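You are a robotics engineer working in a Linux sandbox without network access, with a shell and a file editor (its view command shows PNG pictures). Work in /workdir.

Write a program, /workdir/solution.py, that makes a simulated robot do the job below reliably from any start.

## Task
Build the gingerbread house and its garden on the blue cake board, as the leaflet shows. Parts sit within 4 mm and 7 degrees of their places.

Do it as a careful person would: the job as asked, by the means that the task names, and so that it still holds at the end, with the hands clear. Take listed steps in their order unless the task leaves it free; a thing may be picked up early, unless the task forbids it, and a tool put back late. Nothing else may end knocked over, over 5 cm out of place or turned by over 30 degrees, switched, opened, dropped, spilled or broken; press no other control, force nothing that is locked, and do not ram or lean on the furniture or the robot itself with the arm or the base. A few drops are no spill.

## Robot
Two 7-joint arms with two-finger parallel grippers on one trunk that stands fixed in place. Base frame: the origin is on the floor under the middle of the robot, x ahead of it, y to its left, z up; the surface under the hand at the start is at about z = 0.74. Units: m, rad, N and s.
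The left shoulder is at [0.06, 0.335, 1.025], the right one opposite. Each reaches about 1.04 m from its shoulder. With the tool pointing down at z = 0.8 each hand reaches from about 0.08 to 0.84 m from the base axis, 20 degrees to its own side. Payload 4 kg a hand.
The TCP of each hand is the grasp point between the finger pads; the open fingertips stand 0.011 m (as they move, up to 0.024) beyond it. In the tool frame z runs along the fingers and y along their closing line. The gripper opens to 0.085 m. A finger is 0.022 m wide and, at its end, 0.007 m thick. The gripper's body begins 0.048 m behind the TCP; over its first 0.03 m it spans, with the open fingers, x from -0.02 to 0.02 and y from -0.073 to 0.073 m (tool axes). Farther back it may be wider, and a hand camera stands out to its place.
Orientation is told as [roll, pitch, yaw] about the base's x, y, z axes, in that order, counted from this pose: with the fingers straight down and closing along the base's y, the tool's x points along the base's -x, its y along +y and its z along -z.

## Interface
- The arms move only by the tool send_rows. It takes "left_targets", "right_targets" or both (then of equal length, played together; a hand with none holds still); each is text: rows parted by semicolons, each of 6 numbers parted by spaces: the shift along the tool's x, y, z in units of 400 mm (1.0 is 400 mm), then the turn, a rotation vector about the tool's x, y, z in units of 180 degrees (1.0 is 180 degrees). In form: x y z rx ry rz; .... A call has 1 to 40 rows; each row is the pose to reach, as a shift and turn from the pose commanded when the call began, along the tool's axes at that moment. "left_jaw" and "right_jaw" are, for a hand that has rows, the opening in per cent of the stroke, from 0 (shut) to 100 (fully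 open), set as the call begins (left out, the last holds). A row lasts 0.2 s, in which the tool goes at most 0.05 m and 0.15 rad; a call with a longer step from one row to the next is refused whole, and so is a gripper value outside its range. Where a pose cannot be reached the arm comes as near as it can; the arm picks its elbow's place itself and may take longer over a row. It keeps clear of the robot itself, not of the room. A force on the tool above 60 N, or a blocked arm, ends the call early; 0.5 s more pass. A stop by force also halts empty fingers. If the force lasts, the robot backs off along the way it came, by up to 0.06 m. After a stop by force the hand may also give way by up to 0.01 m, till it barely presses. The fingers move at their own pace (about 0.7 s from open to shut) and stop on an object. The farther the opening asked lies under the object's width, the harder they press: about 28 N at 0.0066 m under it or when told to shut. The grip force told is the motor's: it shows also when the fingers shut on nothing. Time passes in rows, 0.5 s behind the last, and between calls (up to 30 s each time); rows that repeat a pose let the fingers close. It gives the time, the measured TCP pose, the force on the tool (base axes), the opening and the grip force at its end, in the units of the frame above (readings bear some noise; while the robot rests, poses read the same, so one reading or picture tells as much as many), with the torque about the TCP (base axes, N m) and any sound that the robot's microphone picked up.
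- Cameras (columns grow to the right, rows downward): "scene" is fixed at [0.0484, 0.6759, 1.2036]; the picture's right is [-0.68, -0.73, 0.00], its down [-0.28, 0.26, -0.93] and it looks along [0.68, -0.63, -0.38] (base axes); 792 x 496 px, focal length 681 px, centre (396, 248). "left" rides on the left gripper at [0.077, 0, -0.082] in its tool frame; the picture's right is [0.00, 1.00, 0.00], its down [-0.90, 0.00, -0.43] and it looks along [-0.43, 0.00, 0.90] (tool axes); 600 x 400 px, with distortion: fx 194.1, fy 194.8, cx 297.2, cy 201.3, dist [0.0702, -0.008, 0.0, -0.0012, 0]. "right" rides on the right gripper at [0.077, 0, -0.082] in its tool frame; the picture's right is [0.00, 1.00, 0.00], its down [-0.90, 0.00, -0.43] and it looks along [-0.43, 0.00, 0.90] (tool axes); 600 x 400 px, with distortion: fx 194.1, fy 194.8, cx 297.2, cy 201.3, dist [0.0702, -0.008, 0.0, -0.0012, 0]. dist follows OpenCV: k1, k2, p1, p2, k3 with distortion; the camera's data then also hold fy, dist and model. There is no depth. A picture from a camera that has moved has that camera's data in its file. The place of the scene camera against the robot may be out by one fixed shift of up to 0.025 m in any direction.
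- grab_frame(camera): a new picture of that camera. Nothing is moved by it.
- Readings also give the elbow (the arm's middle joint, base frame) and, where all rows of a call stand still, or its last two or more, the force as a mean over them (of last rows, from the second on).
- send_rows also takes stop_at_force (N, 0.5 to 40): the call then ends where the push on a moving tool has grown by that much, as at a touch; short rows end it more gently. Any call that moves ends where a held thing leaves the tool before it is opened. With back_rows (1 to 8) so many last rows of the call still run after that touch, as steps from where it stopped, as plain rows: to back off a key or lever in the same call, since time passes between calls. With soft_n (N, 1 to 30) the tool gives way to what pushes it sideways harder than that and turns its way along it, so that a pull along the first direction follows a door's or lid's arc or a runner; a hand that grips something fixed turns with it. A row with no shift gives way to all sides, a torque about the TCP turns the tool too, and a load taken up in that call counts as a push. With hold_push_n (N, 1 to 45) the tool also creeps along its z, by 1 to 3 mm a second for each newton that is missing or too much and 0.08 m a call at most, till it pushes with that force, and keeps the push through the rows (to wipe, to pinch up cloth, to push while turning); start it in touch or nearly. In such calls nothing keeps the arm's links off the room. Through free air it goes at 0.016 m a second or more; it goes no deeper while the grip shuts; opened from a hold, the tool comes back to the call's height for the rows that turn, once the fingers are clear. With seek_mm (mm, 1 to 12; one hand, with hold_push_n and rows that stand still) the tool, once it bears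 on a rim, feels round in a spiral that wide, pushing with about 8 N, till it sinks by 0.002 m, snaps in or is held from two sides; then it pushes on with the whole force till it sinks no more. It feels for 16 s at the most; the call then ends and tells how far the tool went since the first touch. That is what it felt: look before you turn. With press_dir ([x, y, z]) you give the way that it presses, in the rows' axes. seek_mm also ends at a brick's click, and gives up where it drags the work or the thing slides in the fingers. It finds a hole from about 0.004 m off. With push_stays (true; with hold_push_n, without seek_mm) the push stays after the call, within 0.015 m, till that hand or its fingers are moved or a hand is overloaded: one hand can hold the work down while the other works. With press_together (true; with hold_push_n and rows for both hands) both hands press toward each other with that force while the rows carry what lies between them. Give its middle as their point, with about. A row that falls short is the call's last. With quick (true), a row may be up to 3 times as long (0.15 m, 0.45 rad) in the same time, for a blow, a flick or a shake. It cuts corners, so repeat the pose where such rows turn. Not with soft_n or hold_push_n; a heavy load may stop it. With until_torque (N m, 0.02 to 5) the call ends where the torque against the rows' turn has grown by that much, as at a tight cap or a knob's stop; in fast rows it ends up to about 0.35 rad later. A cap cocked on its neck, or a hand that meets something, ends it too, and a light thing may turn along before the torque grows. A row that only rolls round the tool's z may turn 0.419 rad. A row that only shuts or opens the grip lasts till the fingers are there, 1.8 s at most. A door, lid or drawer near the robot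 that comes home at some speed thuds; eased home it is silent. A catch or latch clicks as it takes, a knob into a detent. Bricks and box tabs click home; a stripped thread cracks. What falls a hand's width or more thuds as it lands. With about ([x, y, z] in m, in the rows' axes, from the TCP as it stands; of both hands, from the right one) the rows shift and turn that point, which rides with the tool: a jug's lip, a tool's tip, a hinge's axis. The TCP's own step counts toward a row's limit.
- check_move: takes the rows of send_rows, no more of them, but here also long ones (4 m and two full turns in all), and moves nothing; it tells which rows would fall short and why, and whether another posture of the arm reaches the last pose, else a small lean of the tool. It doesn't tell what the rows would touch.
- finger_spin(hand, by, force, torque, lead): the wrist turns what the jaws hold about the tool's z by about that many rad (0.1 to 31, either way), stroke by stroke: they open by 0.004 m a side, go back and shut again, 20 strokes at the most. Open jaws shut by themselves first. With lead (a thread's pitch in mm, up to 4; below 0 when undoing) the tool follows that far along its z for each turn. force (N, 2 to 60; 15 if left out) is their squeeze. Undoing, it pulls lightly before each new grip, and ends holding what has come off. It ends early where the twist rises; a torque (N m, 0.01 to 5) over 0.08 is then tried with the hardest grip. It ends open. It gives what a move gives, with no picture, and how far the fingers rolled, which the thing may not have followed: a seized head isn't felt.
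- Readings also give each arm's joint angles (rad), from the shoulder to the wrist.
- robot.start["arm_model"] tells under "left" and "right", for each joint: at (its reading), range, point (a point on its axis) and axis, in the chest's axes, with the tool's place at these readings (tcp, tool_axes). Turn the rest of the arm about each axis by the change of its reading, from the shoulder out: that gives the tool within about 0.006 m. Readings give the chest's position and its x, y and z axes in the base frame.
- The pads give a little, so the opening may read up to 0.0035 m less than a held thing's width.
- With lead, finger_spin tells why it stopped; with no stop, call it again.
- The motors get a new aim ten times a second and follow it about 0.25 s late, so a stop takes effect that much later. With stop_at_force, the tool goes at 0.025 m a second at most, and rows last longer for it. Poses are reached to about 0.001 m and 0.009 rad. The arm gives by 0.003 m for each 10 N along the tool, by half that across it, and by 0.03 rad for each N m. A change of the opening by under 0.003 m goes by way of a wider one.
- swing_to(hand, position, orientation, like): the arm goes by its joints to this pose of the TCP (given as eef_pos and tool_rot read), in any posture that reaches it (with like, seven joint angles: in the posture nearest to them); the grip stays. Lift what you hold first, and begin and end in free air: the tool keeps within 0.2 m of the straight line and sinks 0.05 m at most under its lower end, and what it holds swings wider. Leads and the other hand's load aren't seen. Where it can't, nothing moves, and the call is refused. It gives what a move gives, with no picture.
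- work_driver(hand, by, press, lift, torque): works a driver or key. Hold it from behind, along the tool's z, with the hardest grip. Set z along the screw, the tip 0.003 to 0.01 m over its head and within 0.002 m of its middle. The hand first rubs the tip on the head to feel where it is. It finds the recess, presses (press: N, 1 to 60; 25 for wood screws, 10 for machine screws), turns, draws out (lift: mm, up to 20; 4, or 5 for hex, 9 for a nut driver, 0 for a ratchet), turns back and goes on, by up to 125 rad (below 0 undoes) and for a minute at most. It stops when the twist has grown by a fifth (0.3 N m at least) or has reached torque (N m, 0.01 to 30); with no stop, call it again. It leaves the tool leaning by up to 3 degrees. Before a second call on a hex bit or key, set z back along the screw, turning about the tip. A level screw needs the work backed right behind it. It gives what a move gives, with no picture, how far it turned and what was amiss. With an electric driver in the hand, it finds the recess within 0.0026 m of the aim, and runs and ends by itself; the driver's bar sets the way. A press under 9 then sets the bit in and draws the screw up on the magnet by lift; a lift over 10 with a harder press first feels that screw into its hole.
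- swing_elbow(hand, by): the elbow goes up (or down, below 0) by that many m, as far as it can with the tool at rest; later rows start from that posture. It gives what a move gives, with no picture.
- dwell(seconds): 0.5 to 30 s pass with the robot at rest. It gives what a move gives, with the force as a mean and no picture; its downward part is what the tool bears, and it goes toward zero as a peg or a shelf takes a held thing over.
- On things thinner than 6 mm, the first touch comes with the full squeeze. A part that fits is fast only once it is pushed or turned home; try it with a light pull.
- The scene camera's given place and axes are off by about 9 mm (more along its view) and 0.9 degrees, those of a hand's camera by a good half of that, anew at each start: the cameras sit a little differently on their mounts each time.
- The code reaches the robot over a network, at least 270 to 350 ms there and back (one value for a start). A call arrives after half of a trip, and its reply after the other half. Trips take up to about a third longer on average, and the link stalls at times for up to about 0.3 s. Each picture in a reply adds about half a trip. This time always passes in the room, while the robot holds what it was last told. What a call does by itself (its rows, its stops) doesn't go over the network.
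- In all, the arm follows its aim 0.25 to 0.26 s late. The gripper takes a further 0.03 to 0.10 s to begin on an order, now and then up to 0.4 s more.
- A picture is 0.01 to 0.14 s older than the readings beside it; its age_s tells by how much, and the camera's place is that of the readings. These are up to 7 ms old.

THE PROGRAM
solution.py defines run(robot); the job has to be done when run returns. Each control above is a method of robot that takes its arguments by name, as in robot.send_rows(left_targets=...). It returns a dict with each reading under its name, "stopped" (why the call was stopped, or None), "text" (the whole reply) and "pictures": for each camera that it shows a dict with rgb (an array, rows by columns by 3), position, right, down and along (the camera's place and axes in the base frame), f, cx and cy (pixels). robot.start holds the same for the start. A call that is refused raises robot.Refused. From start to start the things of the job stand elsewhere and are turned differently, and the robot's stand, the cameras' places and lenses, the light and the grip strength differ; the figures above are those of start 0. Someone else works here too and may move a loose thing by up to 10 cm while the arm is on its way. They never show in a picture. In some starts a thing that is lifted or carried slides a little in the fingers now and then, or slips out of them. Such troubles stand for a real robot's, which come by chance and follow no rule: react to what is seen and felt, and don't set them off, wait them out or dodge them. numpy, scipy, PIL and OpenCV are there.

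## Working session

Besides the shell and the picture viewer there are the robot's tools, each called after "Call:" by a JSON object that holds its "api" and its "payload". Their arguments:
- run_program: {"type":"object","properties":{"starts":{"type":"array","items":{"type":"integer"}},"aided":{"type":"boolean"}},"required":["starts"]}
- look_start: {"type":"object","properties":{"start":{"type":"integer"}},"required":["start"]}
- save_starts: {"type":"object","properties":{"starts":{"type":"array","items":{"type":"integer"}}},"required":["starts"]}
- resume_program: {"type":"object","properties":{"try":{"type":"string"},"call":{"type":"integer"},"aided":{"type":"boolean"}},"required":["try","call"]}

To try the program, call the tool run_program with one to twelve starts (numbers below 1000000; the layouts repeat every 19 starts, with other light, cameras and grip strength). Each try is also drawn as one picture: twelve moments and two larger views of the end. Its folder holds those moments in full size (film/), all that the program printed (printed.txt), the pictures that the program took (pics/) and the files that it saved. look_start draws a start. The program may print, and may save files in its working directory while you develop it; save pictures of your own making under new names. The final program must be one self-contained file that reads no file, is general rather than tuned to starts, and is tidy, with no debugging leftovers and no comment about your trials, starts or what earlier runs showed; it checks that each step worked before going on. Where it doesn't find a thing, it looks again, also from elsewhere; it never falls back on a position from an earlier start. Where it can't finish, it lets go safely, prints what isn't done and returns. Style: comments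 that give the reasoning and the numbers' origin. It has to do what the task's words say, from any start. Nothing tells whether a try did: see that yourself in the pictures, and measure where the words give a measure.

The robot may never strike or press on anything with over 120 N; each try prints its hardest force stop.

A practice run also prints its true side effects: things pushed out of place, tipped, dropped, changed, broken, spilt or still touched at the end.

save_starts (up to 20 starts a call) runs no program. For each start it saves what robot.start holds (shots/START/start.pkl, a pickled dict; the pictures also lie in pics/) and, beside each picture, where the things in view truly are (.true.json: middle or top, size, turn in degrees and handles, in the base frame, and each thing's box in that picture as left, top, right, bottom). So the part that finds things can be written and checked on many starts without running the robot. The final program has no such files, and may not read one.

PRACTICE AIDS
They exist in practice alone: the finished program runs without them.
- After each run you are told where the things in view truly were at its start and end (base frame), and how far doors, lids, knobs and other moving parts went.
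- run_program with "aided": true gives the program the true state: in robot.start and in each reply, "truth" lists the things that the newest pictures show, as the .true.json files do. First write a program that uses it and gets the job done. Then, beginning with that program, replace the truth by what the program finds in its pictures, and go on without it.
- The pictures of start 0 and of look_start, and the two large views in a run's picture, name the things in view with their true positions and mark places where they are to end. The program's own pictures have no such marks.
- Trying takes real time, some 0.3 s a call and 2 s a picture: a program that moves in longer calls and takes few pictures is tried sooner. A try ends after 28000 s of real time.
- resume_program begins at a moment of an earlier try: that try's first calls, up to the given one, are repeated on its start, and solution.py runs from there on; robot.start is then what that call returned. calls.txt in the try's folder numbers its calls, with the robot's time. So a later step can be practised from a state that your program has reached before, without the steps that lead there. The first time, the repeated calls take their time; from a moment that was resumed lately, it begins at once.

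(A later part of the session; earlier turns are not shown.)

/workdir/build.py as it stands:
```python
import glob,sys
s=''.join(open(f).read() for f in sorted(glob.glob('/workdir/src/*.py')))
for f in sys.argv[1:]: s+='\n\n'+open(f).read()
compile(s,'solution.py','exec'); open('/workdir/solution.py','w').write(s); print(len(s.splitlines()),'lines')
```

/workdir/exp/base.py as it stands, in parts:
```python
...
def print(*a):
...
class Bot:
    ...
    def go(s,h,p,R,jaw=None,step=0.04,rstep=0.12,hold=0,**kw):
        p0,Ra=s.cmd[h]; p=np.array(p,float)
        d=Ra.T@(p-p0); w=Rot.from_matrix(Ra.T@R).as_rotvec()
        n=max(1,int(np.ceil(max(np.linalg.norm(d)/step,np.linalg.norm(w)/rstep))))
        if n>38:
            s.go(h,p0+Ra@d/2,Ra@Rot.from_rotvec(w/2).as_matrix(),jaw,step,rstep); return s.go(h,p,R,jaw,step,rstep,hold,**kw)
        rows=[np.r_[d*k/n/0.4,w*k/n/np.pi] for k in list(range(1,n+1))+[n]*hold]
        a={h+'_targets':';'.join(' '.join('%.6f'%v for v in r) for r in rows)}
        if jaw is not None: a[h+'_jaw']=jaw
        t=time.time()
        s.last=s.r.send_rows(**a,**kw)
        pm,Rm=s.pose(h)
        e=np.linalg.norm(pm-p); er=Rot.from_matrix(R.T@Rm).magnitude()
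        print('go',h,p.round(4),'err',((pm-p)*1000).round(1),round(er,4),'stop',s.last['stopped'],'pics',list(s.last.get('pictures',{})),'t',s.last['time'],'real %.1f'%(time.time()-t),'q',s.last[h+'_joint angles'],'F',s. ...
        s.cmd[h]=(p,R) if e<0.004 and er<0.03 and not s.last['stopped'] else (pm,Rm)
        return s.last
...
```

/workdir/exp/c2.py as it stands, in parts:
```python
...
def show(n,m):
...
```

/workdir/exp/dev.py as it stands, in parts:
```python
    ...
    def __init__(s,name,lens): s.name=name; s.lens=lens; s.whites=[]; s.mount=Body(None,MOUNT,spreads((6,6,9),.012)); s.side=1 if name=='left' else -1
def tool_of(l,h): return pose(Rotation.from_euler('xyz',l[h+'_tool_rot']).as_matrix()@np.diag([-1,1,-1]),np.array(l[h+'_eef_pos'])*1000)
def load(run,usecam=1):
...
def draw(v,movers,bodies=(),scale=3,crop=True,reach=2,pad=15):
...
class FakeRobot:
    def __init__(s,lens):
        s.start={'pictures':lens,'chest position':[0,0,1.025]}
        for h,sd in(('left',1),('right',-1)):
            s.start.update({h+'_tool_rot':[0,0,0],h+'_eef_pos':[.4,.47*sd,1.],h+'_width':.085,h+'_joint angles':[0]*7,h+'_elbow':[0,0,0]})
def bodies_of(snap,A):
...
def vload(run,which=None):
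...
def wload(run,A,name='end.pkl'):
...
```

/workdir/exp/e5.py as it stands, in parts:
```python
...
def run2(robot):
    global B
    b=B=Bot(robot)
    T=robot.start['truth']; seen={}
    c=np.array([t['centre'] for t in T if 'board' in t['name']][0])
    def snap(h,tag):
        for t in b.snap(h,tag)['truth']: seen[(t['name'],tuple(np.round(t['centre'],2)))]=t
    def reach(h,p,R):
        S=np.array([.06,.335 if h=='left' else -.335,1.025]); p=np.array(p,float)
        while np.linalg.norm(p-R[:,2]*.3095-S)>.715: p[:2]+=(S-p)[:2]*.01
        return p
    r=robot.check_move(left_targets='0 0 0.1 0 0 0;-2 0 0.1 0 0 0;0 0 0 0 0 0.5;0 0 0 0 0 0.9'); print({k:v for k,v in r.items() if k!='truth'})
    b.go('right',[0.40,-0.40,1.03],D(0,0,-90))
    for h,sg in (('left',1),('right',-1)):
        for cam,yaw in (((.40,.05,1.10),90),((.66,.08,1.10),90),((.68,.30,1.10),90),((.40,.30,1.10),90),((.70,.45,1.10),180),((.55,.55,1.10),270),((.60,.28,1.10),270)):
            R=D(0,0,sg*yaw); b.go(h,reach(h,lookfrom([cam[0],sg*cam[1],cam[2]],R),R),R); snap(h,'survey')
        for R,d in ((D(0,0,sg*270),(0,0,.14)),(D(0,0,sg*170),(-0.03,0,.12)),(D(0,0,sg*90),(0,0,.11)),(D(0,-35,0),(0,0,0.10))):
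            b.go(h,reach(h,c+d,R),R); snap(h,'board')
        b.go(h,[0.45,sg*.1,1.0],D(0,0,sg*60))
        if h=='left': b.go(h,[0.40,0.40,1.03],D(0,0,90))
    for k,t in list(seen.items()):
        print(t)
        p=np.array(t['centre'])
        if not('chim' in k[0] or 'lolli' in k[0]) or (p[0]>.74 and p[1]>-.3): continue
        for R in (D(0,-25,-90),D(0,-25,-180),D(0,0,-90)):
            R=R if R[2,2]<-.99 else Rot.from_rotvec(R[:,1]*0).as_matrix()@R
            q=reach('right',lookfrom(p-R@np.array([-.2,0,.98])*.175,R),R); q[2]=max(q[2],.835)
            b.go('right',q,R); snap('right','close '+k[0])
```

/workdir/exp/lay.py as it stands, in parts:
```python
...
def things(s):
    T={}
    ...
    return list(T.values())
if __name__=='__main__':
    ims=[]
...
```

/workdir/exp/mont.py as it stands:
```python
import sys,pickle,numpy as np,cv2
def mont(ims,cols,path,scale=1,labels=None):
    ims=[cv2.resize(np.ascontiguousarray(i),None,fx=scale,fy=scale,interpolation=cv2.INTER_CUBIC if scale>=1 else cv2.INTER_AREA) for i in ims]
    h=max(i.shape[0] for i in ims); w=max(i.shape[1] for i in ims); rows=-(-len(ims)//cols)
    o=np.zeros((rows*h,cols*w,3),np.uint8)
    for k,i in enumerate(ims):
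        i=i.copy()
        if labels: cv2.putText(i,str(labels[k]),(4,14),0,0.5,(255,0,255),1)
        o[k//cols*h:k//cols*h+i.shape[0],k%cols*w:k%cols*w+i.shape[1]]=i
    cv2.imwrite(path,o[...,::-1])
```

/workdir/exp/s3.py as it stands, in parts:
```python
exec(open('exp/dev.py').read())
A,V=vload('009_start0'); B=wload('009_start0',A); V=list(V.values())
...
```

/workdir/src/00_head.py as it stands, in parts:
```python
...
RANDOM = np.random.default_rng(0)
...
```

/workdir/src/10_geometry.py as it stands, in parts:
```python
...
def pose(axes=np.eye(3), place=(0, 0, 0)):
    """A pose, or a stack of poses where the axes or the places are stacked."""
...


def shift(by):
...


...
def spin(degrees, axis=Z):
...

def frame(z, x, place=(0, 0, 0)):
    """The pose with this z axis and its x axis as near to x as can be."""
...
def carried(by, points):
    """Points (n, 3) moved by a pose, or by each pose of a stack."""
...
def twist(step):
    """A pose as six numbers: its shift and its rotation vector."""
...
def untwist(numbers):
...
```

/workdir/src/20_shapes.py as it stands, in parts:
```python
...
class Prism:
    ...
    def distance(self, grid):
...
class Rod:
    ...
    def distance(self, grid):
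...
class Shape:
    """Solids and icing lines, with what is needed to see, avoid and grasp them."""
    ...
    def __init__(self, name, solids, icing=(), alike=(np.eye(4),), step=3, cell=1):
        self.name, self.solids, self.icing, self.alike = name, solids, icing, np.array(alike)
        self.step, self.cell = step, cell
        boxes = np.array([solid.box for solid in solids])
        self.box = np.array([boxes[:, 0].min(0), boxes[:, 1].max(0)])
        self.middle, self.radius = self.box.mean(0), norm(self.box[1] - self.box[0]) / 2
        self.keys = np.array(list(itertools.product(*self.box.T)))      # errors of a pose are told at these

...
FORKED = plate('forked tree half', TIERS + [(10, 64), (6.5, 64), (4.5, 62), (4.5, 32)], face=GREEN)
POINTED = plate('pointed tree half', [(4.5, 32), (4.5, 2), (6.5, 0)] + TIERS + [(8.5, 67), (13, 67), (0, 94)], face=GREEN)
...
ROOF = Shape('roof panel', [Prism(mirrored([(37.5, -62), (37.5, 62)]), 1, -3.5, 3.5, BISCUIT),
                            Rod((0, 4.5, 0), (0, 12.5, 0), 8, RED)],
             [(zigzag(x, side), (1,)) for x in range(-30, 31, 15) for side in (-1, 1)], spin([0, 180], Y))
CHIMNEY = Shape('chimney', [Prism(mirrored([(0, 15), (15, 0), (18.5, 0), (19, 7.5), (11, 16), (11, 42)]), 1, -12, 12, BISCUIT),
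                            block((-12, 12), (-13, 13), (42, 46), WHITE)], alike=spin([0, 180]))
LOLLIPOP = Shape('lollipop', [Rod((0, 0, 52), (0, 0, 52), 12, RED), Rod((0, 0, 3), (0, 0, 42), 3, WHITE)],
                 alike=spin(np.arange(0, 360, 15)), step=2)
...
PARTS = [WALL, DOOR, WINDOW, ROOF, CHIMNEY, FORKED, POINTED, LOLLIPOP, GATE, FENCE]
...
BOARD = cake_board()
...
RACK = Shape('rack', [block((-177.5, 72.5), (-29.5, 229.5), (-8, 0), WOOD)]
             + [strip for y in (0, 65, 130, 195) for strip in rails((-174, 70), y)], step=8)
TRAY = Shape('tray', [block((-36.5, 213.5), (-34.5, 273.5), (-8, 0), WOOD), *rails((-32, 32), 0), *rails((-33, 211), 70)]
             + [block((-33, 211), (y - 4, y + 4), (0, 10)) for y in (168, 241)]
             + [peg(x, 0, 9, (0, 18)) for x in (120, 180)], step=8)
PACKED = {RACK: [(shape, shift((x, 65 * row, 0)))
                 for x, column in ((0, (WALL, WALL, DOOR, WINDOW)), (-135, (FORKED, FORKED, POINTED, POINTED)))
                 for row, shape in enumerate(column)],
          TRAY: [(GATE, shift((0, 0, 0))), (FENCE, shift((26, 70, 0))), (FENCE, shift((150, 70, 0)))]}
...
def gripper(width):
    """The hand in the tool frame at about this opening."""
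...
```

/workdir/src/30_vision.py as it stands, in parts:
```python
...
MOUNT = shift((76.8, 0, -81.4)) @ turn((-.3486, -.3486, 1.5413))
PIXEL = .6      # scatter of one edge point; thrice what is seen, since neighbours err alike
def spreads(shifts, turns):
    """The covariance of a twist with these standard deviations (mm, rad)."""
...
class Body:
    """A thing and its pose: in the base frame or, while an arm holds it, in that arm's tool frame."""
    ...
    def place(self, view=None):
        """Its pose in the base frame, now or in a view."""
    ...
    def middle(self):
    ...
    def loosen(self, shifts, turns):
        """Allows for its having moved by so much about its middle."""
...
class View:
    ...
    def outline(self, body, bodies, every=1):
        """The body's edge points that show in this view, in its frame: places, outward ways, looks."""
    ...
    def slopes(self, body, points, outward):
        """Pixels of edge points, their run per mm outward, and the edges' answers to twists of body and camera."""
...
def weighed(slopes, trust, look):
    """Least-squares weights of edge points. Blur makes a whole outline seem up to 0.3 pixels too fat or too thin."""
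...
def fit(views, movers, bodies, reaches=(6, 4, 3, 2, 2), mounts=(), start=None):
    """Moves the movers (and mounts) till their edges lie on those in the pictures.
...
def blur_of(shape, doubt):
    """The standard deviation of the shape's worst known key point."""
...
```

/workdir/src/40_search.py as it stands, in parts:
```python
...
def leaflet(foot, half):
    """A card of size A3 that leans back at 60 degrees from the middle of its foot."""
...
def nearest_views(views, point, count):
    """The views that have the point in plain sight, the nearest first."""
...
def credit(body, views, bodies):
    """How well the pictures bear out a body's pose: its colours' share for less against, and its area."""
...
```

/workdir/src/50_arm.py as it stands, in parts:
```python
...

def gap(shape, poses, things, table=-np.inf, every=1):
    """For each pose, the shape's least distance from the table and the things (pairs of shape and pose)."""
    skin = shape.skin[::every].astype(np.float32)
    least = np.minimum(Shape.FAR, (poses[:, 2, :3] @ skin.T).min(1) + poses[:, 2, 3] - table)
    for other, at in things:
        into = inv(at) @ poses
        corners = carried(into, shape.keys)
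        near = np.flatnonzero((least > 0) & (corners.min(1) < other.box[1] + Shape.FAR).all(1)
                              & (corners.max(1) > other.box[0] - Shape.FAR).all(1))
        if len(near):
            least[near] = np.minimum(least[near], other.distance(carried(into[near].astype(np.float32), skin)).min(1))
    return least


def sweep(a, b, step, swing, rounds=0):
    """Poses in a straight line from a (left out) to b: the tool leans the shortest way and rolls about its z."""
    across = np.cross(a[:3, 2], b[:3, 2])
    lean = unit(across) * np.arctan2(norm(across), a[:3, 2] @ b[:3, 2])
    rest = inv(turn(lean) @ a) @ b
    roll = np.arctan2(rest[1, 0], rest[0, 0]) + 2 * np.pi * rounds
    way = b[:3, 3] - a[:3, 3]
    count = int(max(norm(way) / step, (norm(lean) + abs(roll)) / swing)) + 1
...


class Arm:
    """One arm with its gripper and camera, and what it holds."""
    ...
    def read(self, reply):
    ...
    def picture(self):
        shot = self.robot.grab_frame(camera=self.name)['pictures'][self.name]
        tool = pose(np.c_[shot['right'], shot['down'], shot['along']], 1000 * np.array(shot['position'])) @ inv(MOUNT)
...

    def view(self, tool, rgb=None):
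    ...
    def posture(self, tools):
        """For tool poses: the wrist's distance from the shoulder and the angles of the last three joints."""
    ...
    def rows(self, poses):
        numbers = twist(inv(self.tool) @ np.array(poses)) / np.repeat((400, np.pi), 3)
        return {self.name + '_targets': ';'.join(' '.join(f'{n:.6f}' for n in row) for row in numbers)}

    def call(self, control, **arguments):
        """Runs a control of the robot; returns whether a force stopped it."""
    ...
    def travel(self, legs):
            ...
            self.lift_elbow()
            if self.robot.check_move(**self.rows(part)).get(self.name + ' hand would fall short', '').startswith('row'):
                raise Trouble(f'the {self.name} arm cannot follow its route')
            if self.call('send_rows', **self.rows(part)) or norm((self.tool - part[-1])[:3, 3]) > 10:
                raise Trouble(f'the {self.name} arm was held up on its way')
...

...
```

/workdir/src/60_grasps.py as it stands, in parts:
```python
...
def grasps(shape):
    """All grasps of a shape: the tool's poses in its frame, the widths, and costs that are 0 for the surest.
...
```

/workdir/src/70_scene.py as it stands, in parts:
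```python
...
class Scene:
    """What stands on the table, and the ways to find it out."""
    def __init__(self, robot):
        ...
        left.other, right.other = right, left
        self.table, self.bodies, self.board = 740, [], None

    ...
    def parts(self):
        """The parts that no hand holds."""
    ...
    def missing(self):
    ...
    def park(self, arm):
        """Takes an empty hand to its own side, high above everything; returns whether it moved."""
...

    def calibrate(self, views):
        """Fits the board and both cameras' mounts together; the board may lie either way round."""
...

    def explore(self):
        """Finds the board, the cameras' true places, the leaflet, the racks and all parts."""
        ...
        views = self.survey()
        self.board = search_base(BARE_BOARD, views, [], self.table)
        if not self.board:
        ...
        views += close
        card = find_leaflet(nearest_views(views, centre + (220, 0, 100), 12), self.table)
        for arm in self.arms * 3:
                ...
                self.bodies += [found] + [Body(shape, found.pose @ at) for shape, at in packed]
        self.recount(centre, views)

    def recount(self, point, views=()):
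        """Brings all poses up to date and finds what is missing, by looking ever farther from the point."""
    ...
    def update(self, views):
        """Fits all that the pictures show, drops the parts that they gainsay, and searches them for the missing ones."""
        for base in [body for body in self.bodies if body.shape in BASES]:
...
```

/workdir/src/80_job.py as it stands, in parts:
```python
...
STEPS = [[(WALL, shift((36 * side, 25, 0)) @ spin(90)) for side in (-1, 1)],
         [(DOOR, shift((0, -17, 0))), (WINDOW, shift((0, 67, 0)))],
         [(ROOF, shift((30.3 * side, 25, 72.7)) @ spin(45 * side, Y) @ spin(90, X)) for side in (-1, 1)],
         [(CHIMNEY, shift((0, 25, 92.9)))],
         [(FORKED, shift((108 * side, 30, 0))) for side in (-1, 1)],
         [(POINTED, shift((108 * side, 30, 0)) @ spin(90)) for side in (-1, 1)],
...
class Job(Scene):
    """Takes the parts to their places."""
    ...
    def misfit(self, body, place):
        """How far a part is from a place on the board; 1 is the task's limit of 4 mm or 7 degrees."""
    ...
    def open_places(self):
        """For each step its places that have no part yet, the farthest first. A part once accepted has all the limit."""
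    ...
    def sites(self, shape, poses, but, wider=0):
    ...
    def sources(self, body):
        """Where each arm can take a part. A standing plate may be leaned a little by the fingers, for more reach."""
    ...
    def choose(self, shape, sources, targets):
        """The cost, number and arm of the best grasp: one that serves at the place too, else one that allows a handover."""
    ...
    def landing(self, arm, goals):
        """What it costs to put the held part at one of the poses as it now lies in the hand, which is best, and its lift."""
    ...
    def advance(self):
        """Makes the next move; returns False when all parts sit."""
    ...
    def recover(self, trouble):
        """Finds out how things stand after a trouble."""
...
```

```bash
cd /workdir && cat > exp/dry.py <<'EOF'
"""kinematic dry run, vision stubbed"""
exec(open('exp/dev.py').read())
from lay import things
import resource,traceback
class Dry(FakeRobot):
    class Refused(Exception): pass
    def __init__(s,lens): super().__init__(lens); s.rows=0; s.calls=0; s.pics=0
def dry_call(a,control,**k):
    a.robot.calls+=1
    if control=='send_rows':
        r=np.array([x.split() for x in k[a.name+'_targets'].split(';')],float)*np.repeat((400,np.pi),3); a.robot.rows+=len(r)
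        a.tool=a.tool@untwist(r[-1]); a.joints[6]=a.posture(a.tool)[3]
        if a.name+'_jaw' in k: a.width=k[a.name+'_jaw']*.85 or a.want
    return False
Arm.call=dry_call; Arm.lift_elbow=lambda a:None
Dry.check_move=lambda s,**k:{}
def dpic(a): a.robot.pics+=1; return a.view(a.tool)
Arm.picture=dpic
def measure(b,views,bodies):
    for v in views:
        P,O,K=v.outline(b,bodies,2); S=v.slopes(b,P,O)[2]
        b.doubt=inv(inv(b.doubt)+weighed(S,np.full(len(K),1/PIXEL**2),K)@S)
    return True
Scene.audit=lambda s,v:None; Scene.follow=lambda s,*a:True; Scene.recount=lambda s,*a:None
_take=Job.take
def take(s,arm,body,grip,width,*a):
    arm.want=width; T=body.place()@grip
    print('   take',arm.name,body.shape.name,'w%.0f'%width,'at',grip[:3,3].round(),'z',grip[:3,2].round(2),'y',grip[:3,1].round(1),'lean %.0f'%np.degrees(np.arccos(-T[2,2])),'wider',a and round(a[0]),'HANDOVER %s'%T[:3,3].round() if body.arm else '',flush=True)
    _take(s,arm,body,grip,width,*a)
Job.take=take
_ch=Job.choose
def ch(s,*a):
    t=time.time(); r=_ch(s,*a); VERB and print('      choose %.1f %s %.1fs'%(r[0],r[2].name,time.time()-t)); return r
Job.choose=ch
_let=Job.let_go
def let(s,arm):
    b=arm.held
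    if b.arm is arm: print('   put',b.shape.name,'lean %.0f'%np.degrees(np.arccos(-arm.tool[2,2])),'blur %.2f'%blur_of(b.shape,b.doubt),'cost %.1f'%s.landing(arm,b.place()[None])[0],'t%.0f'%time.process_time(),flush=True)
    _let(s,arm)
Job.let_go=let
def world(n):
    T=things(n); J=Job(Dry(pickle.load(open('runs/009_start0/lens.pkl','rb'))))
    for a in J.arms: a.joints=a.joints.astype(float); a.tool=frame(-Z,X,(400,470*a.side,1000)); a.joints[6]=a.posture(a.tool)[3]
    b=[t for t in T if 'board' in t['name']][0]; J.board=Body(BOARD,shift((b['centre'][0]*1000,b['centre'][1]*1000,752))@spin(b['yaw']))
    x=max(carried(J.board.pose,BOARD.keys)[:,0].max()+40,900)
    J.bodies=[J.board,leaflet(shift((x,J.board.pose[1,3],740)),227)]
    d=[t for t in T if 'door' in t['name']][0]; f=sorted([t for t in T if 'fence' in t['name']],key=lambda t:-t['centre'][1]); g=[t for t in T if 'gate' in t['name']]
    R=shift(np.r_[np.array(d['centre'][:2])*1000,748])@spin(d['yaw'])@shift((0,-130,0))
    Tr=shift(np.r_[np.array(g[0]['centre'][:2])*1000,748])@spin(g[0]['yaw']) if g else shift(np.r_[np.array(f[0]['centre'][:2])*1000,748])@spin(f[0]['yaw'])@shift((-26,-70,0))
    for sh,at in((RACK,R),(TRAY,Tr)): J.bodies+=[Body(sh,at)]+[Body(s,at@p,spreads(.3,.003)) for s,p in PACKED[sh]]
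    roofs=[t for t in T if 'roof' in t['name']]
    for t in roofs: J.bodies.append(Body(ROOF,shift(np.r_[np.array(t['centre'][:2])*1000,761.6])@spin(t['yaw'])@spin(90,X),spreads(.3,.003)))
    for t in [t for t in T if 'lolli' in t['name']]: J.bodies.append(Body(LOLLIPOP,shift(np.array(t['centre'])*1000+Z*1.5)@spin(RANDOM.uniform(0,360))@spin(79,X)@shift((0,0,-32)),spreads(.3,.003)))
    c=[t for t in T if 'chim' in t['name']]; p=np.array(c[0]['centre'][:2])*1000 if c else carried(Tr,np.array([[270,100,0.]]))[0,:2]
    J.bodies.append(Body(CHIMNEY,shift((*p,740))@spin(RANDOM.uniform(0,360)) if n%2 else shift((*p,753))@spin(RANDOM.uniform(0,360))@spin(90,X)@shift((0,0,-23)),spreads(.3,.003)))
    return J
VERB=0
if __name__=='__main__':
  VERB=int(os.environ.get('V',0))
  for n in map(int,sys.argv[1:]):
    J=world(n); print('== layout',n,'missing',[s.name for s in J.missing()]); 
    for sh in J.missing(): STEPS[:]=[[p for p in st if p[0] is not sh] for st in STEPS]
    for k in range(90):
        try:
            if not J.advance(): break
        except Trouble as e:
            print('   TROUBLE',e); J.failures+=1
            if J.failures>3: break
    print('== done',n,not sum(J.open_places(),[]),'calls',J.arms[0].robot.calls,'rows',J.arms[0].robot.rows,'pics',J.arms[0].robot.pics,'cpu %.0f'%time.process_time(),'MB',resource.getrusage(0).ru_maxrss//1024)
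EOF
export OMP_NUM_THREADS=1 OPENBLAS_NUM_THREADS=1; V=1 timeout 550 python exp/dry.py 0 2>&1 | tail -120
```

```text
== layout 0 missing []
      choose 0.2 left 0.2s
   take left wall w7 at [-0. -0. 52.] z [-0.26  0.   -0.97] y [-0. -1. -0.] lean 15 wider 0 
   put wall lean 15 blur 0.32 cost 0.1 t6
      choose 0.4 left 0.8s
   take left wall w7 at [-10.   0.  59.] z [ 0. -0. -1.] y [-0. -1.  0.] lean 0 wider 0 
   put wall lean 0 blur 0.40 cost 0.1 t8
      choose 4.6 left 0.9s
   take left window gable w7 at [ 6. -0. 86.] z [-0.5   0.   -0.87] y [-0. -1. -0.] lean 30 wider 21 
   put window gable lean 30 blur 0.65 cost 0.7 t13
      choose 0.5 left 1.0s
   take left door gable w7 at [-0.  0. 87.] z [ 0. -0. -1.] y [0. 1. 0.] lean 0 wider 0 
   put door gable lean 0 blur 0.75 cost 0.2 t17
      choose 2.6 right 1.5s
      choose 2.2 right 1.3s
   take right roof panel w75 at [ 0.  8. -0.] z [-0. -1.  0.] y [-1.  0. -0.] lean 0 wider 0 
   put roof panel lean 45 blur 0.15 cost 1.0 t27
      choose 4.6 right 0.7s
   take right roof panel w16 at [-10.  31.  -6.] z [ 0.61 -0.71  0.35] y [-0.5  0.   0.9] lean 45 wider 0 
   put roof panel lean 21 blur 0.50 cost 0.5 t29
      choose 4.4 right 0.8s
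   take right chimney w24 at [-0. 20. 48.] z [ 0.   -0.97 -0.26] y [1. 0. 0.] lean 15 wider 0 
   put chimney lean 75 blur 0.55 cost 2.7 t32
      choose 3.2 left 2.4s
      choose 3.2 left 2.1s
   take left forked tree half w37 at [-0.  4. 61.] z [ 0.   -0.26 -0.97] y [1. 0. 0.] lean 15 wider 0 
   put forked tree half lean 15 blur 0.32 cost 1.1 t38
      choose 0.6 left 0.0s
   take left forked tree half w7 at [-12.   0.  54.] z [ 0. -0. -1.] y [0. 1. 0.] lean 0 wider 0 
   put forked tree half lean 0 blur 0.64 cost 0.0 t39
      choose 2.8 left 1.0s
      choose 3.8 left 0.2s
   take left pointed tree half w7 at [  6.  -0. 101.] z [-0.5   0.   -0.87] y [-0. -1. -0.] lean 30 wider 0 
   put pointed tree half lean 30 blur 0.60 cost 0.6 t43
      choose 3.1 left 0.0s
   take left pointed tree half w26 at [-0. -4. 83.] z [ 0.    0.26 -0.97] y [1. 0. 0.] lean 15 wider 0 
   put pointed tree half lean 15 blur 0.52 cost 0.6 t44
      choose 4.3 right 4.5s
      choose 7.9 right 50.7s
   take right lollipop w24 at [-2. 18. 64.] z [ 0.07 -0.82 -0.57] y [-0.8  0.3 -0.6] lean 24 wider 0 
   put lollipop lean 56 blur 3.30 cost 1.6 t102
      choose 8.3 right 41.5s
   take right lollipop w24 at [ 6. 20. 56.] z [-0.28 -0.95 -0.17] y [-0.9  0.2  0.4] lean 16 wider 0 
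   put lollipop lean 80 blur 0.49 cost 3.7 t146
      choose 1.5 right 15.3s
   take right fence w7 at [13. -0. 45.] z [-0.26  0.   -0.97] y [0. 1. 0.] lean 15 wider 0 
   put fence lean 15 blur 0.49 cost 0.3 t163
      choose 1.2 right 6.3s
   take right gate w40 at [-0.  0. 44.] z [ 0.  0. -1.] y [1. 0. 0.] lean 0 wider 0 
   put gate lean 0 blur 0.74 cost 0.2 t172
      choose 2.2 right 7.0s
   take right fence w7 at [13. -0. 45.] z [-0.26  0.   -0.97] y [0. 1. 0.] lean 15 wider 0 
   put fence lean 15 blur 0.58 cost 1.0 t179
== done 0 True calls 292 rows 1954 pics 134 cpu 179 MB 260
```

```bash
cd /workdir && cat > exp/p1.py <<'EOF'
__name__='x'
exec(open('exp/dry.py').read())
J=world(0)
for sh in PARTS: 
    t=time.time(); g=grasps(sh); print(sh.name,len(g[0]),'%.1f'%(time.time()-t))
print(len(gripper(20).skin))
for st in STEPS[:6]:
    for sh,pl in st:
        b=[b for b in J.bodies if b.shape is sh and b.seat is None][0]; b.pose=J.board.pose@pl; b.seat=pl
import cProfile,pstats
b=[b for b in J.bodies if b.shape is LOLLIPOP][1]
def f():
    print(J.choose(LOLLIPOP,J.sources(b),J.sites(LOLLIPOP,J.board.pose@STEPS[6][0][1]@LOLLIPOP.alike,b)))
cProfile.run('f()','tmp/prof'); pstats.Stats('tmp/prof').sort_stats('cumtime').print_stats(18)
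EOF
export OMP_NUM_THREADS=1 OPENBLAS_NUM_THREADS=1; python exp/p1.py 2>&1 | cut -c1-150
```

```text
wall 4232 4.3
door gable 1508 3.9
window gable 1388 2.7
roof panel 4086 5.2
chimney 4928 0.8
forked tree half 3016 0.6
pointed tree half 2148 0.9
lollipop 4722 0.3
gate 2616 0.2
fence 2860 0.5
2881
(np.float64(8.309924505566023), np.int64(4058), <x.Arm object at 0x7fa70136ccd0>)
Mon Dec 21 17:41:14 2026    tmp/prof

         11381507 function calls (11381501 primitive calls) in 53.332 seconds

   Ordered by: cumulative time
   List reduced from 230 to 18 due to restriction <18>

   ncalls  tottime  percall  cumtime  percall filename:lineno(function)
        1    0.000    0.000   53.331   53.331 {built-in method builtins.exec}
        1    0.000    0.000   53.331   53.331 <string>:1(<module>)
        1    0.000    0.000   53.331   53.331 /workdir/exp/p1.py:12(f)
        1    0.000    0.000   51.673   51.673 <string>:32(ch)
        1    0.001    0.001   51.673   51.673 /workdir/src/80_job.py:53(choose)
       18    0.030    0.002   51.661    2.870 /workdir/src/60_grasps.py:154(cheapest)
     4348    0.074    0.000   51.606    0.012 /workdir/src/60_grasps.py:108(cost)
     4914    0.226    0.000   51.407    0.010 /workdir/src/60_grasps.py:118(room)
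     8313    6.444    0.001   50.796    0.006 /workdir/src/50_arm.py:9(gap)
    65519   14.211    0.000   22.990    0.000 /workdir/src/20_shapes.py:138(distance)
   222811    8.858    0.000    9.633    0.000 /workdir/src/10_geometry.py:39(carried)
   362250    3.819    0.000    3.819    0.000 {method 'astype' of 'numpy.ndarray' objects}
   717803    3.528    0.000    3.528    0.000 {method 'reduce' of 'numpy.ufunc' objects}
   239752    0.288    0.000    2.082    0.000 {method 'min' of 'numpy.ndarray' objects}
```

```bash
cd /workdir && python - <<'EOF'
f='/workdir/src/50_arm.py'
s=open(f).read()
a=s.index("def gap(")
b=s.index("def sweep")
s=s[:a]+'''def gap(shape, poses, things, table=-np.inf, every=1):
    """For each pose, the shape's least distance from the table and the things (pairs of shape and pose)."""
    skin = shape.skin[::every].astype(np.float32)
    points = np.ascontiguousarray(carried(poses.astype(np.float32), skin).reshape(-1, 3).T)
    least = np.minimum(Shape.FAR, points[2] - table)
    corners = np.array([carried(at, other.keys) for other, at in things], np.float32).reshape(-1, 8, 3)
    lows, highs = corners.min(1) - Shape.FAR, corners.max(1) + Shape.FAR
    for k in np.flatnonzero(((lows < points.max(1, initial=-1e4)) & (highs > points.min(1, initial=1e4))).all(1)):
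        near = np.flatnonzero(((points > lows[k, :, None]) & (points < highs[k, :, None])).all(0))
        if len(near):
            other, at = things[k]
            least[near] = np.minimum(least[near], other.distance((points[:, near].T - at[:3, 3]) @ at[:3, :3]))
    return least.reshape(len(poses), len(skin)).min(1).astype(float)


'''+s[b:]
open(f,'w').write(s)
EOF
export OMP_NUM_THREADS=1 OPENBLAS_NUM_THREADS=1; python exp/p1.py 2>&1 | cut -c1-150 | tail -28
```

```text
    prof.run(statement)
    ~~~~~~~~^^^^^^^^^^^
    return self.runctx(cmd, dict, dict)
           ~~~~~~~~~~~^^^^^^^^^^^^^^^^^
    exec(cmd, globals, locals)
    ~~~~^^^^^^^^^^^^^^^^^^^^^^
  File "<string>", line 1, in <module>
  File "/workdir/exp/p1.py", line 13, in f
    print(J.choose(LOLLIPOP,J.sources(b),J.sites(LOLLIPOP,J.board.pose@STEPS[6][0][1]@LOLLIPOP.alike,b)))
                            ~~~~~~~~~^^^
  File "/workdir/src/80_job.py", line 51, in sources
    return self.sites(body.shape, body.pose @ spin(leans, X), body, 2 * body.shape.box[1, 2] * np.radians(abs(leans)))
           ~~~~~~~~~~^^^^^^^^^^^^^^^^^^^^^^^^^^^^^^^^^^^^^^^^^^^^^^^^^^^^^^^^^^^^^^^^^^^^^^^^^^^^^^^^^^^^^^^^^^^^^^^^^
  File "/workdir/src/80_job.py", line 45, in sites
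    return {arm: Site(arm, shape, poses, self.things(but), self.table, grasps(shape)[:2], wider) for arm in self.arms}
                 ~~~~^^^^^^^^^^^^^^^^^^^^^^^^^^^^^^^^^^^^^^^^^^^^^^^^^^^^^^^^^^^^^^^^^^^^^^^^^^^
  File "/workdir/src/60_grasps.py", line 102, in __init__
    self.lift = headroom(shape, poses[0], things, table, 12) + 15
                ~~~~~~~~^^^^^^^^^^^^^^^^^^^^^^^^^^^^^^^^^^^^
  File "/workdir/src/60_grasps.py", line 85, in headroom
    return lifts[np.argmax(np.r_[gap(shape, shift(np.outer(lifts, Z)) @ at, things, table)[:-1] >= margin, True])]
                                 ~~~^^^^^^^^^^^^^^^^^^^^^^^^^^^^^^^^^^^^^^^^^^^^^^^^^^^^^^
  File "/workdir/src/50_arm.py", line 14, in gap
    corners = np.array([carried(at, other.keys) for other, at in things], np.float32).reshape(-1, 8, 3)
              ~~~~~~~~^^^^^^^^^^^^^^^^^^^^^^^^^^^^^^^^^^^^^^^^^^^^^^^^^^^^^^^^^^^^^^^
ValueError: setting an array element with a sequence. The requested array has an inhomogeneous shape after 1 dimensions. The detected shape was (19,) 
```

```bash
cd /workdir && python - <<'EOF'
def sub(f,a,b,n=1):
    s=open(f).read(); assert s.count(a)>=1,(f,a); open(f,'w').write(s.replace(a,b) if n==0 else s.replace(a,b,n))
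sub('src/20_shapes.py',"self.keys = np.array(list(itertools.product(*self.box.T)))      # errors of a pose are told at these","self.keys = self.corners = np.array(list(itertools.product(*self.box.T)))   # a pose's error is told at the keys")
sub('src/50_arm.py',"carried(at, other.keys)","carried(at, other.corners)")
EOF
export OMP_NUM_THREADS=1 OPENBLAS_NUM_THREADS=1; python exp/p1.py 2>&1 | cut -c1-150 | tail -28
```

```text
Mon Dec 21 17:42:39 2026    tmp/prof

         3605279 function calls (3605273 primitive calls) in 14.705 seconds

   Ordered by: cumulative time
   List reduced from 218 to 18 due to restriction <18>

   ncalls  tottime  percall  cumtime  percall filename:lineno(function)
        1    0.000    0.000   14.705   14.705 {built-in method builtins.exec}
        1    0.000    0.000   14.705   14.705 <string>:1(<module>)
        1    0.000    0.000   14.705   14.705 /workdir/exp/p1.py:12(f)
        1    0.000    0.000   13.302   13.302 <string>:32(ch)
        1    0.001    0.001   13.302   13.302 /workdir/src/80_job.py:53(choose)
       18    0.033    0.002   13.288    0.738 /workdir/src/60_grasps.py:154(cheapest)
     4348    0.063    0.000   13.226    0.003 /workdir/src/60_grasps.py:108(cost)
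     4914    0.232    0.000   13.028    0.003 /workdir/src/60_grasps.py:118(room)
     8313    3.172    0.000   12.143    0.001 /workdir/src/50_arm.py:9(gap)
    31841    1.297    0.000    3.949    0.000 /workdir/src/20_shapes.py:138(distance)
   165612    2.479    0.000    2.961    0.000 /workdir/src/10_geometry.py:39(carried)
        2    0.000    0.000    1.401    0.701 /workdir/src/80_job.py:44(sites)
        4    0.037    0.009    1.401    0.350 /workdir/src/60_grasps.py:99(__init__)
        8    0.260    0.033    1.208    0.151 /workdir/src/20_shapes.py:128(field)
   118838    1.095    0.000    1.095    0.000 {method 'reduce' of 'numpy.ufunc' objects}
```

```bash
cd /workdir && tail -3 runs/009_start0/calls.txt | cut -c1-200; head -5 runs/009_start0/calls.txt | cut -c1-200; cat >> src/80_job.py <<'EOF'

    def build(self):
        """Goes on till a last look shows all parts seated, or till too much has failed in a row."""
        trouble, checked = None, False
        for _ in range(200):
            try:
                if not self.known:
                    self.explore()
                elif trouble:
                    self.recover(trouble)
                trouble = None
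                if self.advance():
                    checked = False
                elif checked:
                    return
                else:
                    self.recount(self.board.middle())
                    checked = True
            except Trouble as error:
                print(f'Trouble: {error}.')
                trouble, self.failures = error, self.failures + 1
                if self.failures > 8:
                    return

    def finish(self):
        for arm in self.arms:
            self.park(arm)


def run(robot):
    job = Job(robot)
    job.build()
    job.finish()
EOF
python - <<'EOF'
def sub(f,a,b,n=1):
    s=open(f).read(); assert s.count(a)>=1,(f,a); open(f,'w').write(s.replace(a,b) if n==0 else s.replace(a,b,n))
sub('src/70_scene.py',"self.table, self.bodies, self.board = 740, [], None","self.table, self.bodies, self.board, self.known = 740, [], None, False")
sub('src/70_scene.py',"        self.recount(centre, views)\n","        self.recount(centre, views)\n        self.known = True\n")
EOF
cat > exp/hooks.py <<'EOF'
# ---- practice hooks
import time, pickle, os, traceback, resource, functools
np.set_printoptions(suppress=True,linewidth=220,precision=2)
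_F=None; _T0=time.time(); _N=[0,0,0.]; _STORE={}
def log(*a):
    global _F
    _F=_F or open('log.txt','w')
    _F.write('[%d r%.0f c%.0f s%.0f] '%(_N[0],time.time()-_T0,time.process_time(),_N[2])+' '.join(map(str,a))+'\n'); _F.flush()
def print(*a): log('PRINT',*a)
def ps(m): return '%s z%s x%s'%(m[:3,3].round(1),m[:3,2],m[:3,0])
def tw(m): return (twist(m)*np.repeat((1,57.3),3)).round(1)
class Spy:
    def __init__(s,r): s.r=r; s.start=r.start; s.Refused=r.Refused
    def __getattr__(s,n):
        def f(**k):
            r=getattr(s.r,n)(**k); _N[0]+=1; _N[2]=r.get('time',_N[2])
            h=k.get('hand') or k.get('camera') or ('left' if 'left_targets' in k else 'right')
            if n=='grab_frame': _STORE['truth']=r.get('truth')
            elif n=='check_move':
                if str(r.get(h+' hand would fall short')).startswith('row'): log('CHECK',r['text'])
            else:
                snd=[l for l in r['text'].split('\n') if 'sound' in l.lower() or 'thud' in l]
                log('   .',n,h,str(k.get(h+'_targets','')).count(';')+1,{a:round(float(b),2) for a,b in k.items() if 'targets' not in a and a!='hand'} or '',np.array(r[h+'_eef_pos'])*1000,'q',np.array(r[h+'_joint angles']),'F',r[h+'_ft_force'],'w',r[h+'_width'],(r['stopped'] or '')[-150:],snd or '')
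            return r
        return f
_pic=Arm.picture
def _picture(s):
    v=_pic(s); v.n=_N[1]; _N[1]+=1
    pickle.dump(dict(arm=s.name,tools={a.name:t for a,t in v.tools.items()},widths={a.name:a.width for a in v.tools},rgb=v.rgb,mounts={a.name:a.mount.pose for a in v.tools},white=np.nanmedian(s.whites,axis=0),truth=_STORE.get('truth'),
        bodies=snap()),open('v%03d.pkl'%v.n,'wb'))
    log('  pic',v.n,s.name); return v
Arm.picture=_picture
def snap():
    j=_STORE['job']; return [(b.shape.name,b.pose,b.arm and b.arm.name,b.shape.box) for b in j.bodies]
def save_state():
    j=_STORE['job']
    pickle.dump(dict(bodies=snap(),doubts=[b.doubt for b in j.bodies],table=j.table,mounts={a.name:a.mount.pose for a in j.arms},whites={a.name:a.whites for a in j.arms},bias={a.name:a.bias for a in j.arms},n=list(_N),lens=_STORE['lens']),open('state%04d.pkl'%_N[0],'wb'))
def begin(robot,cls,state=None):
    r=Spy(robot)
    if state:
        p=pickle.load(open(state,'rb')); r.start=dict(r.start); r.start['pictures']=p['lens']; r.start.setdefault('chest position',[0,0,1.025]); _N[:]=p['n']
    j=_STORE['job']=cls(r); _STORE['lens']={h:{k:(v if k!='rgb' else np.zeros((400,600,0))) for k,v in r.start['pictures'][h].items()} for h in('left','right')}
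    pickle.dump(_STORE['lens'],open('lens.pkl','wb'))
    if state:
        A={a.name:a for a in j.arms}; named={s.name:s for s in PARTS+[BOARD,RACK,TRAY]}
        for h,a in A.items(): a.mount.pose=p['mounts'][h]; a.whites=p['whites'][h]; a.bias=p['bias'][h]; a.read(r.start)
        for (name,at,arm,box),d in zip(p['bodies'],p['doubts']):
            b=leaflet(at,box[1,1]) if name=='leaflet' else Body(named[name],at,d)
            if arm: b.arm=A[arm]; A[arm].held=b
            j.bodies.append(b)
        j.board=j.bodies[0]; j.table=p['table']; j.known=True
    return j
def finish():
    j=_STORE['job']
    log('SEATS',[(b.shape.name[:6],round(float(j.misfit(b,b.seat)),2)) for b in j.parts() if b.seat is not None])
    log('END; open',[s.name for s,_ in sum(j.open_places(),[])],'memory MB',resource.getrusage(0).ru_maxrss//1024); pickle.dump(dict(bodies=snap(),table=j.table,mounts={a.name:a.mount.pose for a in j.arms}),open('end.pkl','wb'))
def wrap(cls,name,show=lambda a,r:'',before=None):
    f=getattr(cls,name) if cls else globals()[name]
    def g(*a,**k):
        t=time.process_time()
        if before: before(a)
        r=f(*a,**k)
        m=show(a,r)
        if m is not None: log(name,*(m if isinstance(m,tuple) else (m,)),'(%.1fs)'%(time.process_time()-t))
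        return r
    setattr(cls,name,g) if cls else globals().__setitem__(name,g)
wrap(None,'search',lambda a,r:(a[0].name,r and ps(r.pose)))
wrap(None,'search_base',lambda a,r:(a[0].name,r and ps(r.pose)))
wrap(None,'find_leaflet',lambda a,r:(len(a[0]),r and (ps(r.pose),r.shape.box[1,1])))
wrap(Scene,'calibrate',lambda a,r:(r,ps(a[0].board.pose),[twist(inv(MOUNT)@x.mount.pose)*np.repeat((1,1000),3) for x in a[0].arms]))
wrap(Arm,'route',lambda a,r:None if r else (a[0].name,'NONE',ps(a[1])))
wrap(None,'fit',lambda a,r:_STORE.__setitem__('fit',r))
wrap(None,'measure',lambda a,r:(a[0].shape.name,r,[v.n for v in a[1]],'moved',tw(inv(_STORE['was'])@a[0].pose),'blur %.2f'%blur_of(a[0].shape,a[0].doubt),'fit %d %.2f'%_STORE['fit'][0],'credit %.2f %d'%credit(a[0],a[1],a[2])),lambda a:_STORE.__setitem__('was',a[0].pose))
wrap(Scene,'follow',lambda a,r:(a[1].shape.name,r,[v.n for v in a[2]],'moved',tw(inv(_STORE['was'])@a[1].pose),np.array(_STORE['fit']).ravel()),lambda a:_STORE.__setitem__('was',a[1].pose))
def _aud(a):
    c=[(credit(b,a[1],a[0].bodies),b.shape.name) for b in a[0].parts()]; c=[(n,round(float(x),2),int(y)) for (x,y),n in c if x<.15 and y>100]
    if c: log('audit',[v.n for v in a[1]],c)
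wrap(Scene,'audit',lambda a,r:None,_aud)
wrap(Job,'choose',lambda a,r:(a[1].name,'%.1f'%r[0],r[2].name))
wrap(Job,'take',lambda a,r:('got %.1f'%a[1].width),lambda a:log('TAKE',a[1].name,a[2].shape.name,'w%.1f'%a[4],'at',a[3][:3,3].round(),'z',a[3][:3,2],'y',a[3][:3,1].round(1),'lean %.0f'%np.degrees(np.arccos(-(a[2].place()@a[3])[2,2])),'wider',a[5:6],'HANDOVER' if a[2].arm else '',a[2].middle().round()))
def _mis(a):
    j=a[0]; b=a[1].held
    if b.arm is a[1]:
        pl=min((p for st in STEPS for s,p in st if s is b.shape),key=lambda p:j.misfit(b,p)); _STORE['put']=b,pl; log('RELEASE',b.shape.name,_err(j,b,pl))
def _err(j,b,pl):
    e=inv(j.board.pose@pl@b.shape.alike)@b.place(); e=e[np.argmin(norm(twist(e)[:,3:],axis=1))]; return '%.2f %s'%(j.misfit(b,pl),tw(e))
wrap(Job,'let_go',lambda a,r:None,_mis)
wrap(Job,'put',lambda a,r:None if a[1].held else ('SITS',_STORE['put'][0].shape.name,_err(a[0],*_STORE['put'])),lambda a:log('PUT',a[1].name,a[1].held.shape.name,a[2][:3,3]))
wrap(Job,'advance',lambda a,r:None,lambda a:(a[0].arms[0].call('dwell',seconds=.5) if os.environ.get('X') else None,save_state()))
wrap(Scene,'recount',lambda a,r:'done',lambda a:log('RECOUNT',a[1].round()))
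def run(robot,state=None):
    j=begin(robot,Job,state)
    try:
        j.build(); j.finish()
    except Exception: log(traceback.format_exc())
    finish()
EOF
python build.py exp/hooks.py; export OMP_NUM_THREADS=1 OPENBLAS_NUM_THREADS=1; cat > exp/s4.py <<'EOF'
exec(open('exp/dev.py').read())
A,V=vload('009_start0'); B=wload('009_start0',A); V=list(V.values())
S=Scene(A['left'].robot); S.arms=A['left'],A['right']; S.bodies=B; S.board=B[0]; S.table=739.1
P=[b.pose for b in B]; t=time.time()
S.update(V); print(time.time()-t,[s.name for s in S.missing()])
for b,p in zip(B,P): print(b.shape.name,twist(inv(p)@b.pose)*np.repeat((1,57),3),'%.2f'%blur_of(b.shape,b.doubt))
print(S.bodies[-1].pose)
EOF
python exp/s4.py
```

```text
114 163.0 s check_move
115 165.7 s send_rows
116 166.1 s grab_frame
1 2.8 s swing_elbow
2 3.2 s check_move
3 5.9 s send_rows
4 6.3 s check_move
5 8.9 s send_rows
1944 lines
70.95762658119202 ['forked tree half', 'pointed tree half', 'forked tree half', 'pointed tree half']
cake board [ 0.08  0.09 -0.01 -0.05  0.01 -0.01] 0.36
leaflet [ 0. -0.  0.  0.  0.  0.] 30.72
rack [-0.26 -0.17  0.28  0.01 -0.03 -0.02] 0.62
wall [-0.55  1.48  0.48  1.24 -0.8  -0.3 ] 0.89
wall [-0.3  -0.01  1.56  0.03 -0.39 -0.18] 0.99
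door gable [-0.89 -0.14  0.47 -0.56 -0.13  0.07] 0.76
window gable [-1.18  0.62  0.57  0.07  0.09 -0.08] 0.71
tray [687.64 -20.87   1.25   0.18  -0.14   3.41] 0.63
gate [689.   -85.09   1.05   0.26  -1.     3.83] 1.23
fence [710.13 -79.09   1.1   -0.87   0.14   3.32] 1.10
fence [ 833.63 -135.65    0.97    1.8     0.13    3.73] 1.00
roof panel [148.42 157.75  11.49  65.55  76.12  89.96] 0.65
roof panel [  0.13 227.39  12.41  14.8  119.3  118.61] 0.60
lollipop [ 47.75 -64.7    3.6   78.92  58.6  -72.84] 0.90
lollipop [  32.37 -146.48   -2.54 -102.7    20.04  115.51] 1.01
chimney [ -67.57   11.63 -374.2   -85.4    12.84   -0.44] 0.77
[[  0.89  -0.45  -0.01 527.47]
 [  0.45   0.89  -0.01 -52.42]
 [  0.01   0.     1.   741.07]
 [  0.     0.     0.     1.  ]]
```

```bash
cd /workdir && export OMP_NUM_THREADS=1 OPENBLAS_NUM_THREADS=1; cat > exp/s5.py <<'EOF'
exec(open('exp/dev.py').read())
A,V=vload('009_start0'); B=wload('009_start0',A); V=list(V.values())
ims=[]
for b in B:
    if b.shape in PARTS:
        near=nearest_views(V,b.middle(),5); b.loosen(2,.03); p=b.pose
        print(b.shape.name,[v.n for v in near],np.array(credit(b,near,B)),np.array(fit(near,[b],B)),np.array(credit(b,near,B)),twist(inv(p)@b.pose),[round(credit(b,[v],B)[0],2) for v in near])
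        if b.shape in (FORKED,POINTED) and len(ims)<10: ims+=[cv2.resize(draw(v,[b],B,4),(300,300)) for v in near]
cv2.imwrite('tmp/a.png',np.vstack([np.hstack(ims[:5]),np.hstack(ims[5:10])])[...,::-1])
EOF
python exp/s5.py
```

```text
wall [20, 15, 1, 5, 2] [   0.83 2944.15] [[516.     0.79]] [   0.83 2879.25] [-0.6   1.55  0.31  0.02 -0.01 -0.01] [np.float64(0.89), np.float64(0.78), np.float64(0.73), np.float64(0.99), np.float64(0.82)]
wall [15, 20, 1, 5, 18] [   0.85 3568.84] [[330.    0.8]] [   0.86 3554.57] [-0.05 -0.05  1.66  0.   -0.01 -0.  ] [np.float64(0.84), np.float64(0.9), np.float64(0.78), np.float64(0.86), np.float64(0.93)]
door gable [1, 20, 3, 5, 14] [   0.85 4012.4 ] [[697.     0.74]] [   0.85 4086.67] [-0.92 -0.1   0.42 -0.01 -0.    0.  ] [np.float64(0.84), np.float64(0.82), np.float64(0.85), np.float64(0.87), np.float64(0.87)]
window gable [3, 1, 20, 5, 14] [   0.86 5261.18] [[736.     0.86]] [   0.85 5259.02] [-1.16  0.64  0.56  0.    0.   -0.  ] [np.float64(0.87), np.float64(0.86), np.float64(0.88), np.float64(0.84), np.float64(0.81)]
forked tree half [3, 4, 2, 1, 20] [   0.05 1688.44] [[553.     0.61]] [   0.09 1672.97] [-0.15  1.12  0.68  0.01 -0.02 -0.05] [np.float64(-0.21), np.float64(0.19), np.float64(0.23), np.float64(-0.07), np.float64(0.45)]
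forked tree half [3, 1, 4, 2, 20] [   0.04 1675.23] [[553.     0.58]] [   0.05 1675.6 ] [-0.9   0.55  0.32  0.   -0.    0.  ] [np.float64(-0.02), np.float64(-0.05), np.float64(0.12), np.float64(0.15), np.float64(-0.03)]
pointed tree half [3, 1, 4, 2, 20] [   0.19 1868.63] [[671.     0.67]] [   0.22 1854.36] [-0.52  0.48  0.97  0.   -0.   -0.02] [np.float64(0.43), np.float64(0.05), np.float64(0.27), np.float64(0.29), np.float64(0.06)]
pointed tree half [3, 1, 4, 2, 0] [   0.25 1721.89] [[696.     0.66]] [   0.28 1719.38] [-0.62  0.39 -0.1  -0.01 -0.01 -0.01] [np.float64(0.39), np.float64(0.17), np.float64(0.26), np.float64(0.39), np.float64(0.14)]
gate [12, 8, 16, 7, 11] [  0.65 848.06] [[154.     0.79]] [  0.66 852.14] [ 1.41  0.69 -0.27  0.   -0.02  0.01] [np.float64(0.69), np.float64(0.69), np.float64(0.78), np.float64(0.57), np.float64(0.63)]
fence [17, 8, 12, 10, 16] [   0.65 1265.7 ] [[224.     0.78]] [   0.63 1264.92] [ 0.75  0.28 -0.44 -0.02  0.   -0.  ] [np.float64(0.48), np.float64(0.76), np.float64(0.63), np.float64(0.6), np.float64(0.67)]
fence [10, 8, 9, 11, 16] [   0.7  1557.02] [[379.     0.79]] [   0.68 1548.82] [ 0.5   1.25 -0.84  0.03  0.    0.01] [np.float64(0.6), np.float64(0.85), np.float64(0.63), np.float64(0.68), np.float64(0.75)]
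roof panel [10, 8, 9, 11, 7] [    0.88 10486.53] [[1642.      0.85]] [    0.88 10487.49] [ 0.01 -0.04  0.   -0.   -0.    0.  ] [np.float64(0.89), np.float64(0.93), np.float64(0.88), np.float64(0.83), np.float64(0.79)]
roof panel [17, 8, 12, 10, 16] [    0.8  10190.43] [[1649.      0.84]] [    0.81 10192.31] [ 0.1   0.18  0.1  -0.   -0.    0.  ] [np.float64(0.75), np.float64(0.84), np.float64(0.86), np.float64(0.84), np.float64(0.66)]
lollipop [12, 9, 8, 11, 7] [  1.04 595.22] [[602.    0.9]] [  1.05 595.23] [ 0.05  0.01  0.01  0.   -0.    0.  ] [np.float64(1.18), np.float64(1.09), np.float64(1.05), np.float64(0.88), np.float64(1.0)]
lollipop [9, 11, 8, 10, 7] [  0.87 560.23] [[597.     0.89]] [  0.89 559.51] [ 0.85  0.13 -0.06  0.   -0.01  0.  ] [np.float64(0.99), np.float64(0.95), np.float64(0.85), np.float64(0.96), np.float64(0.6)]
```

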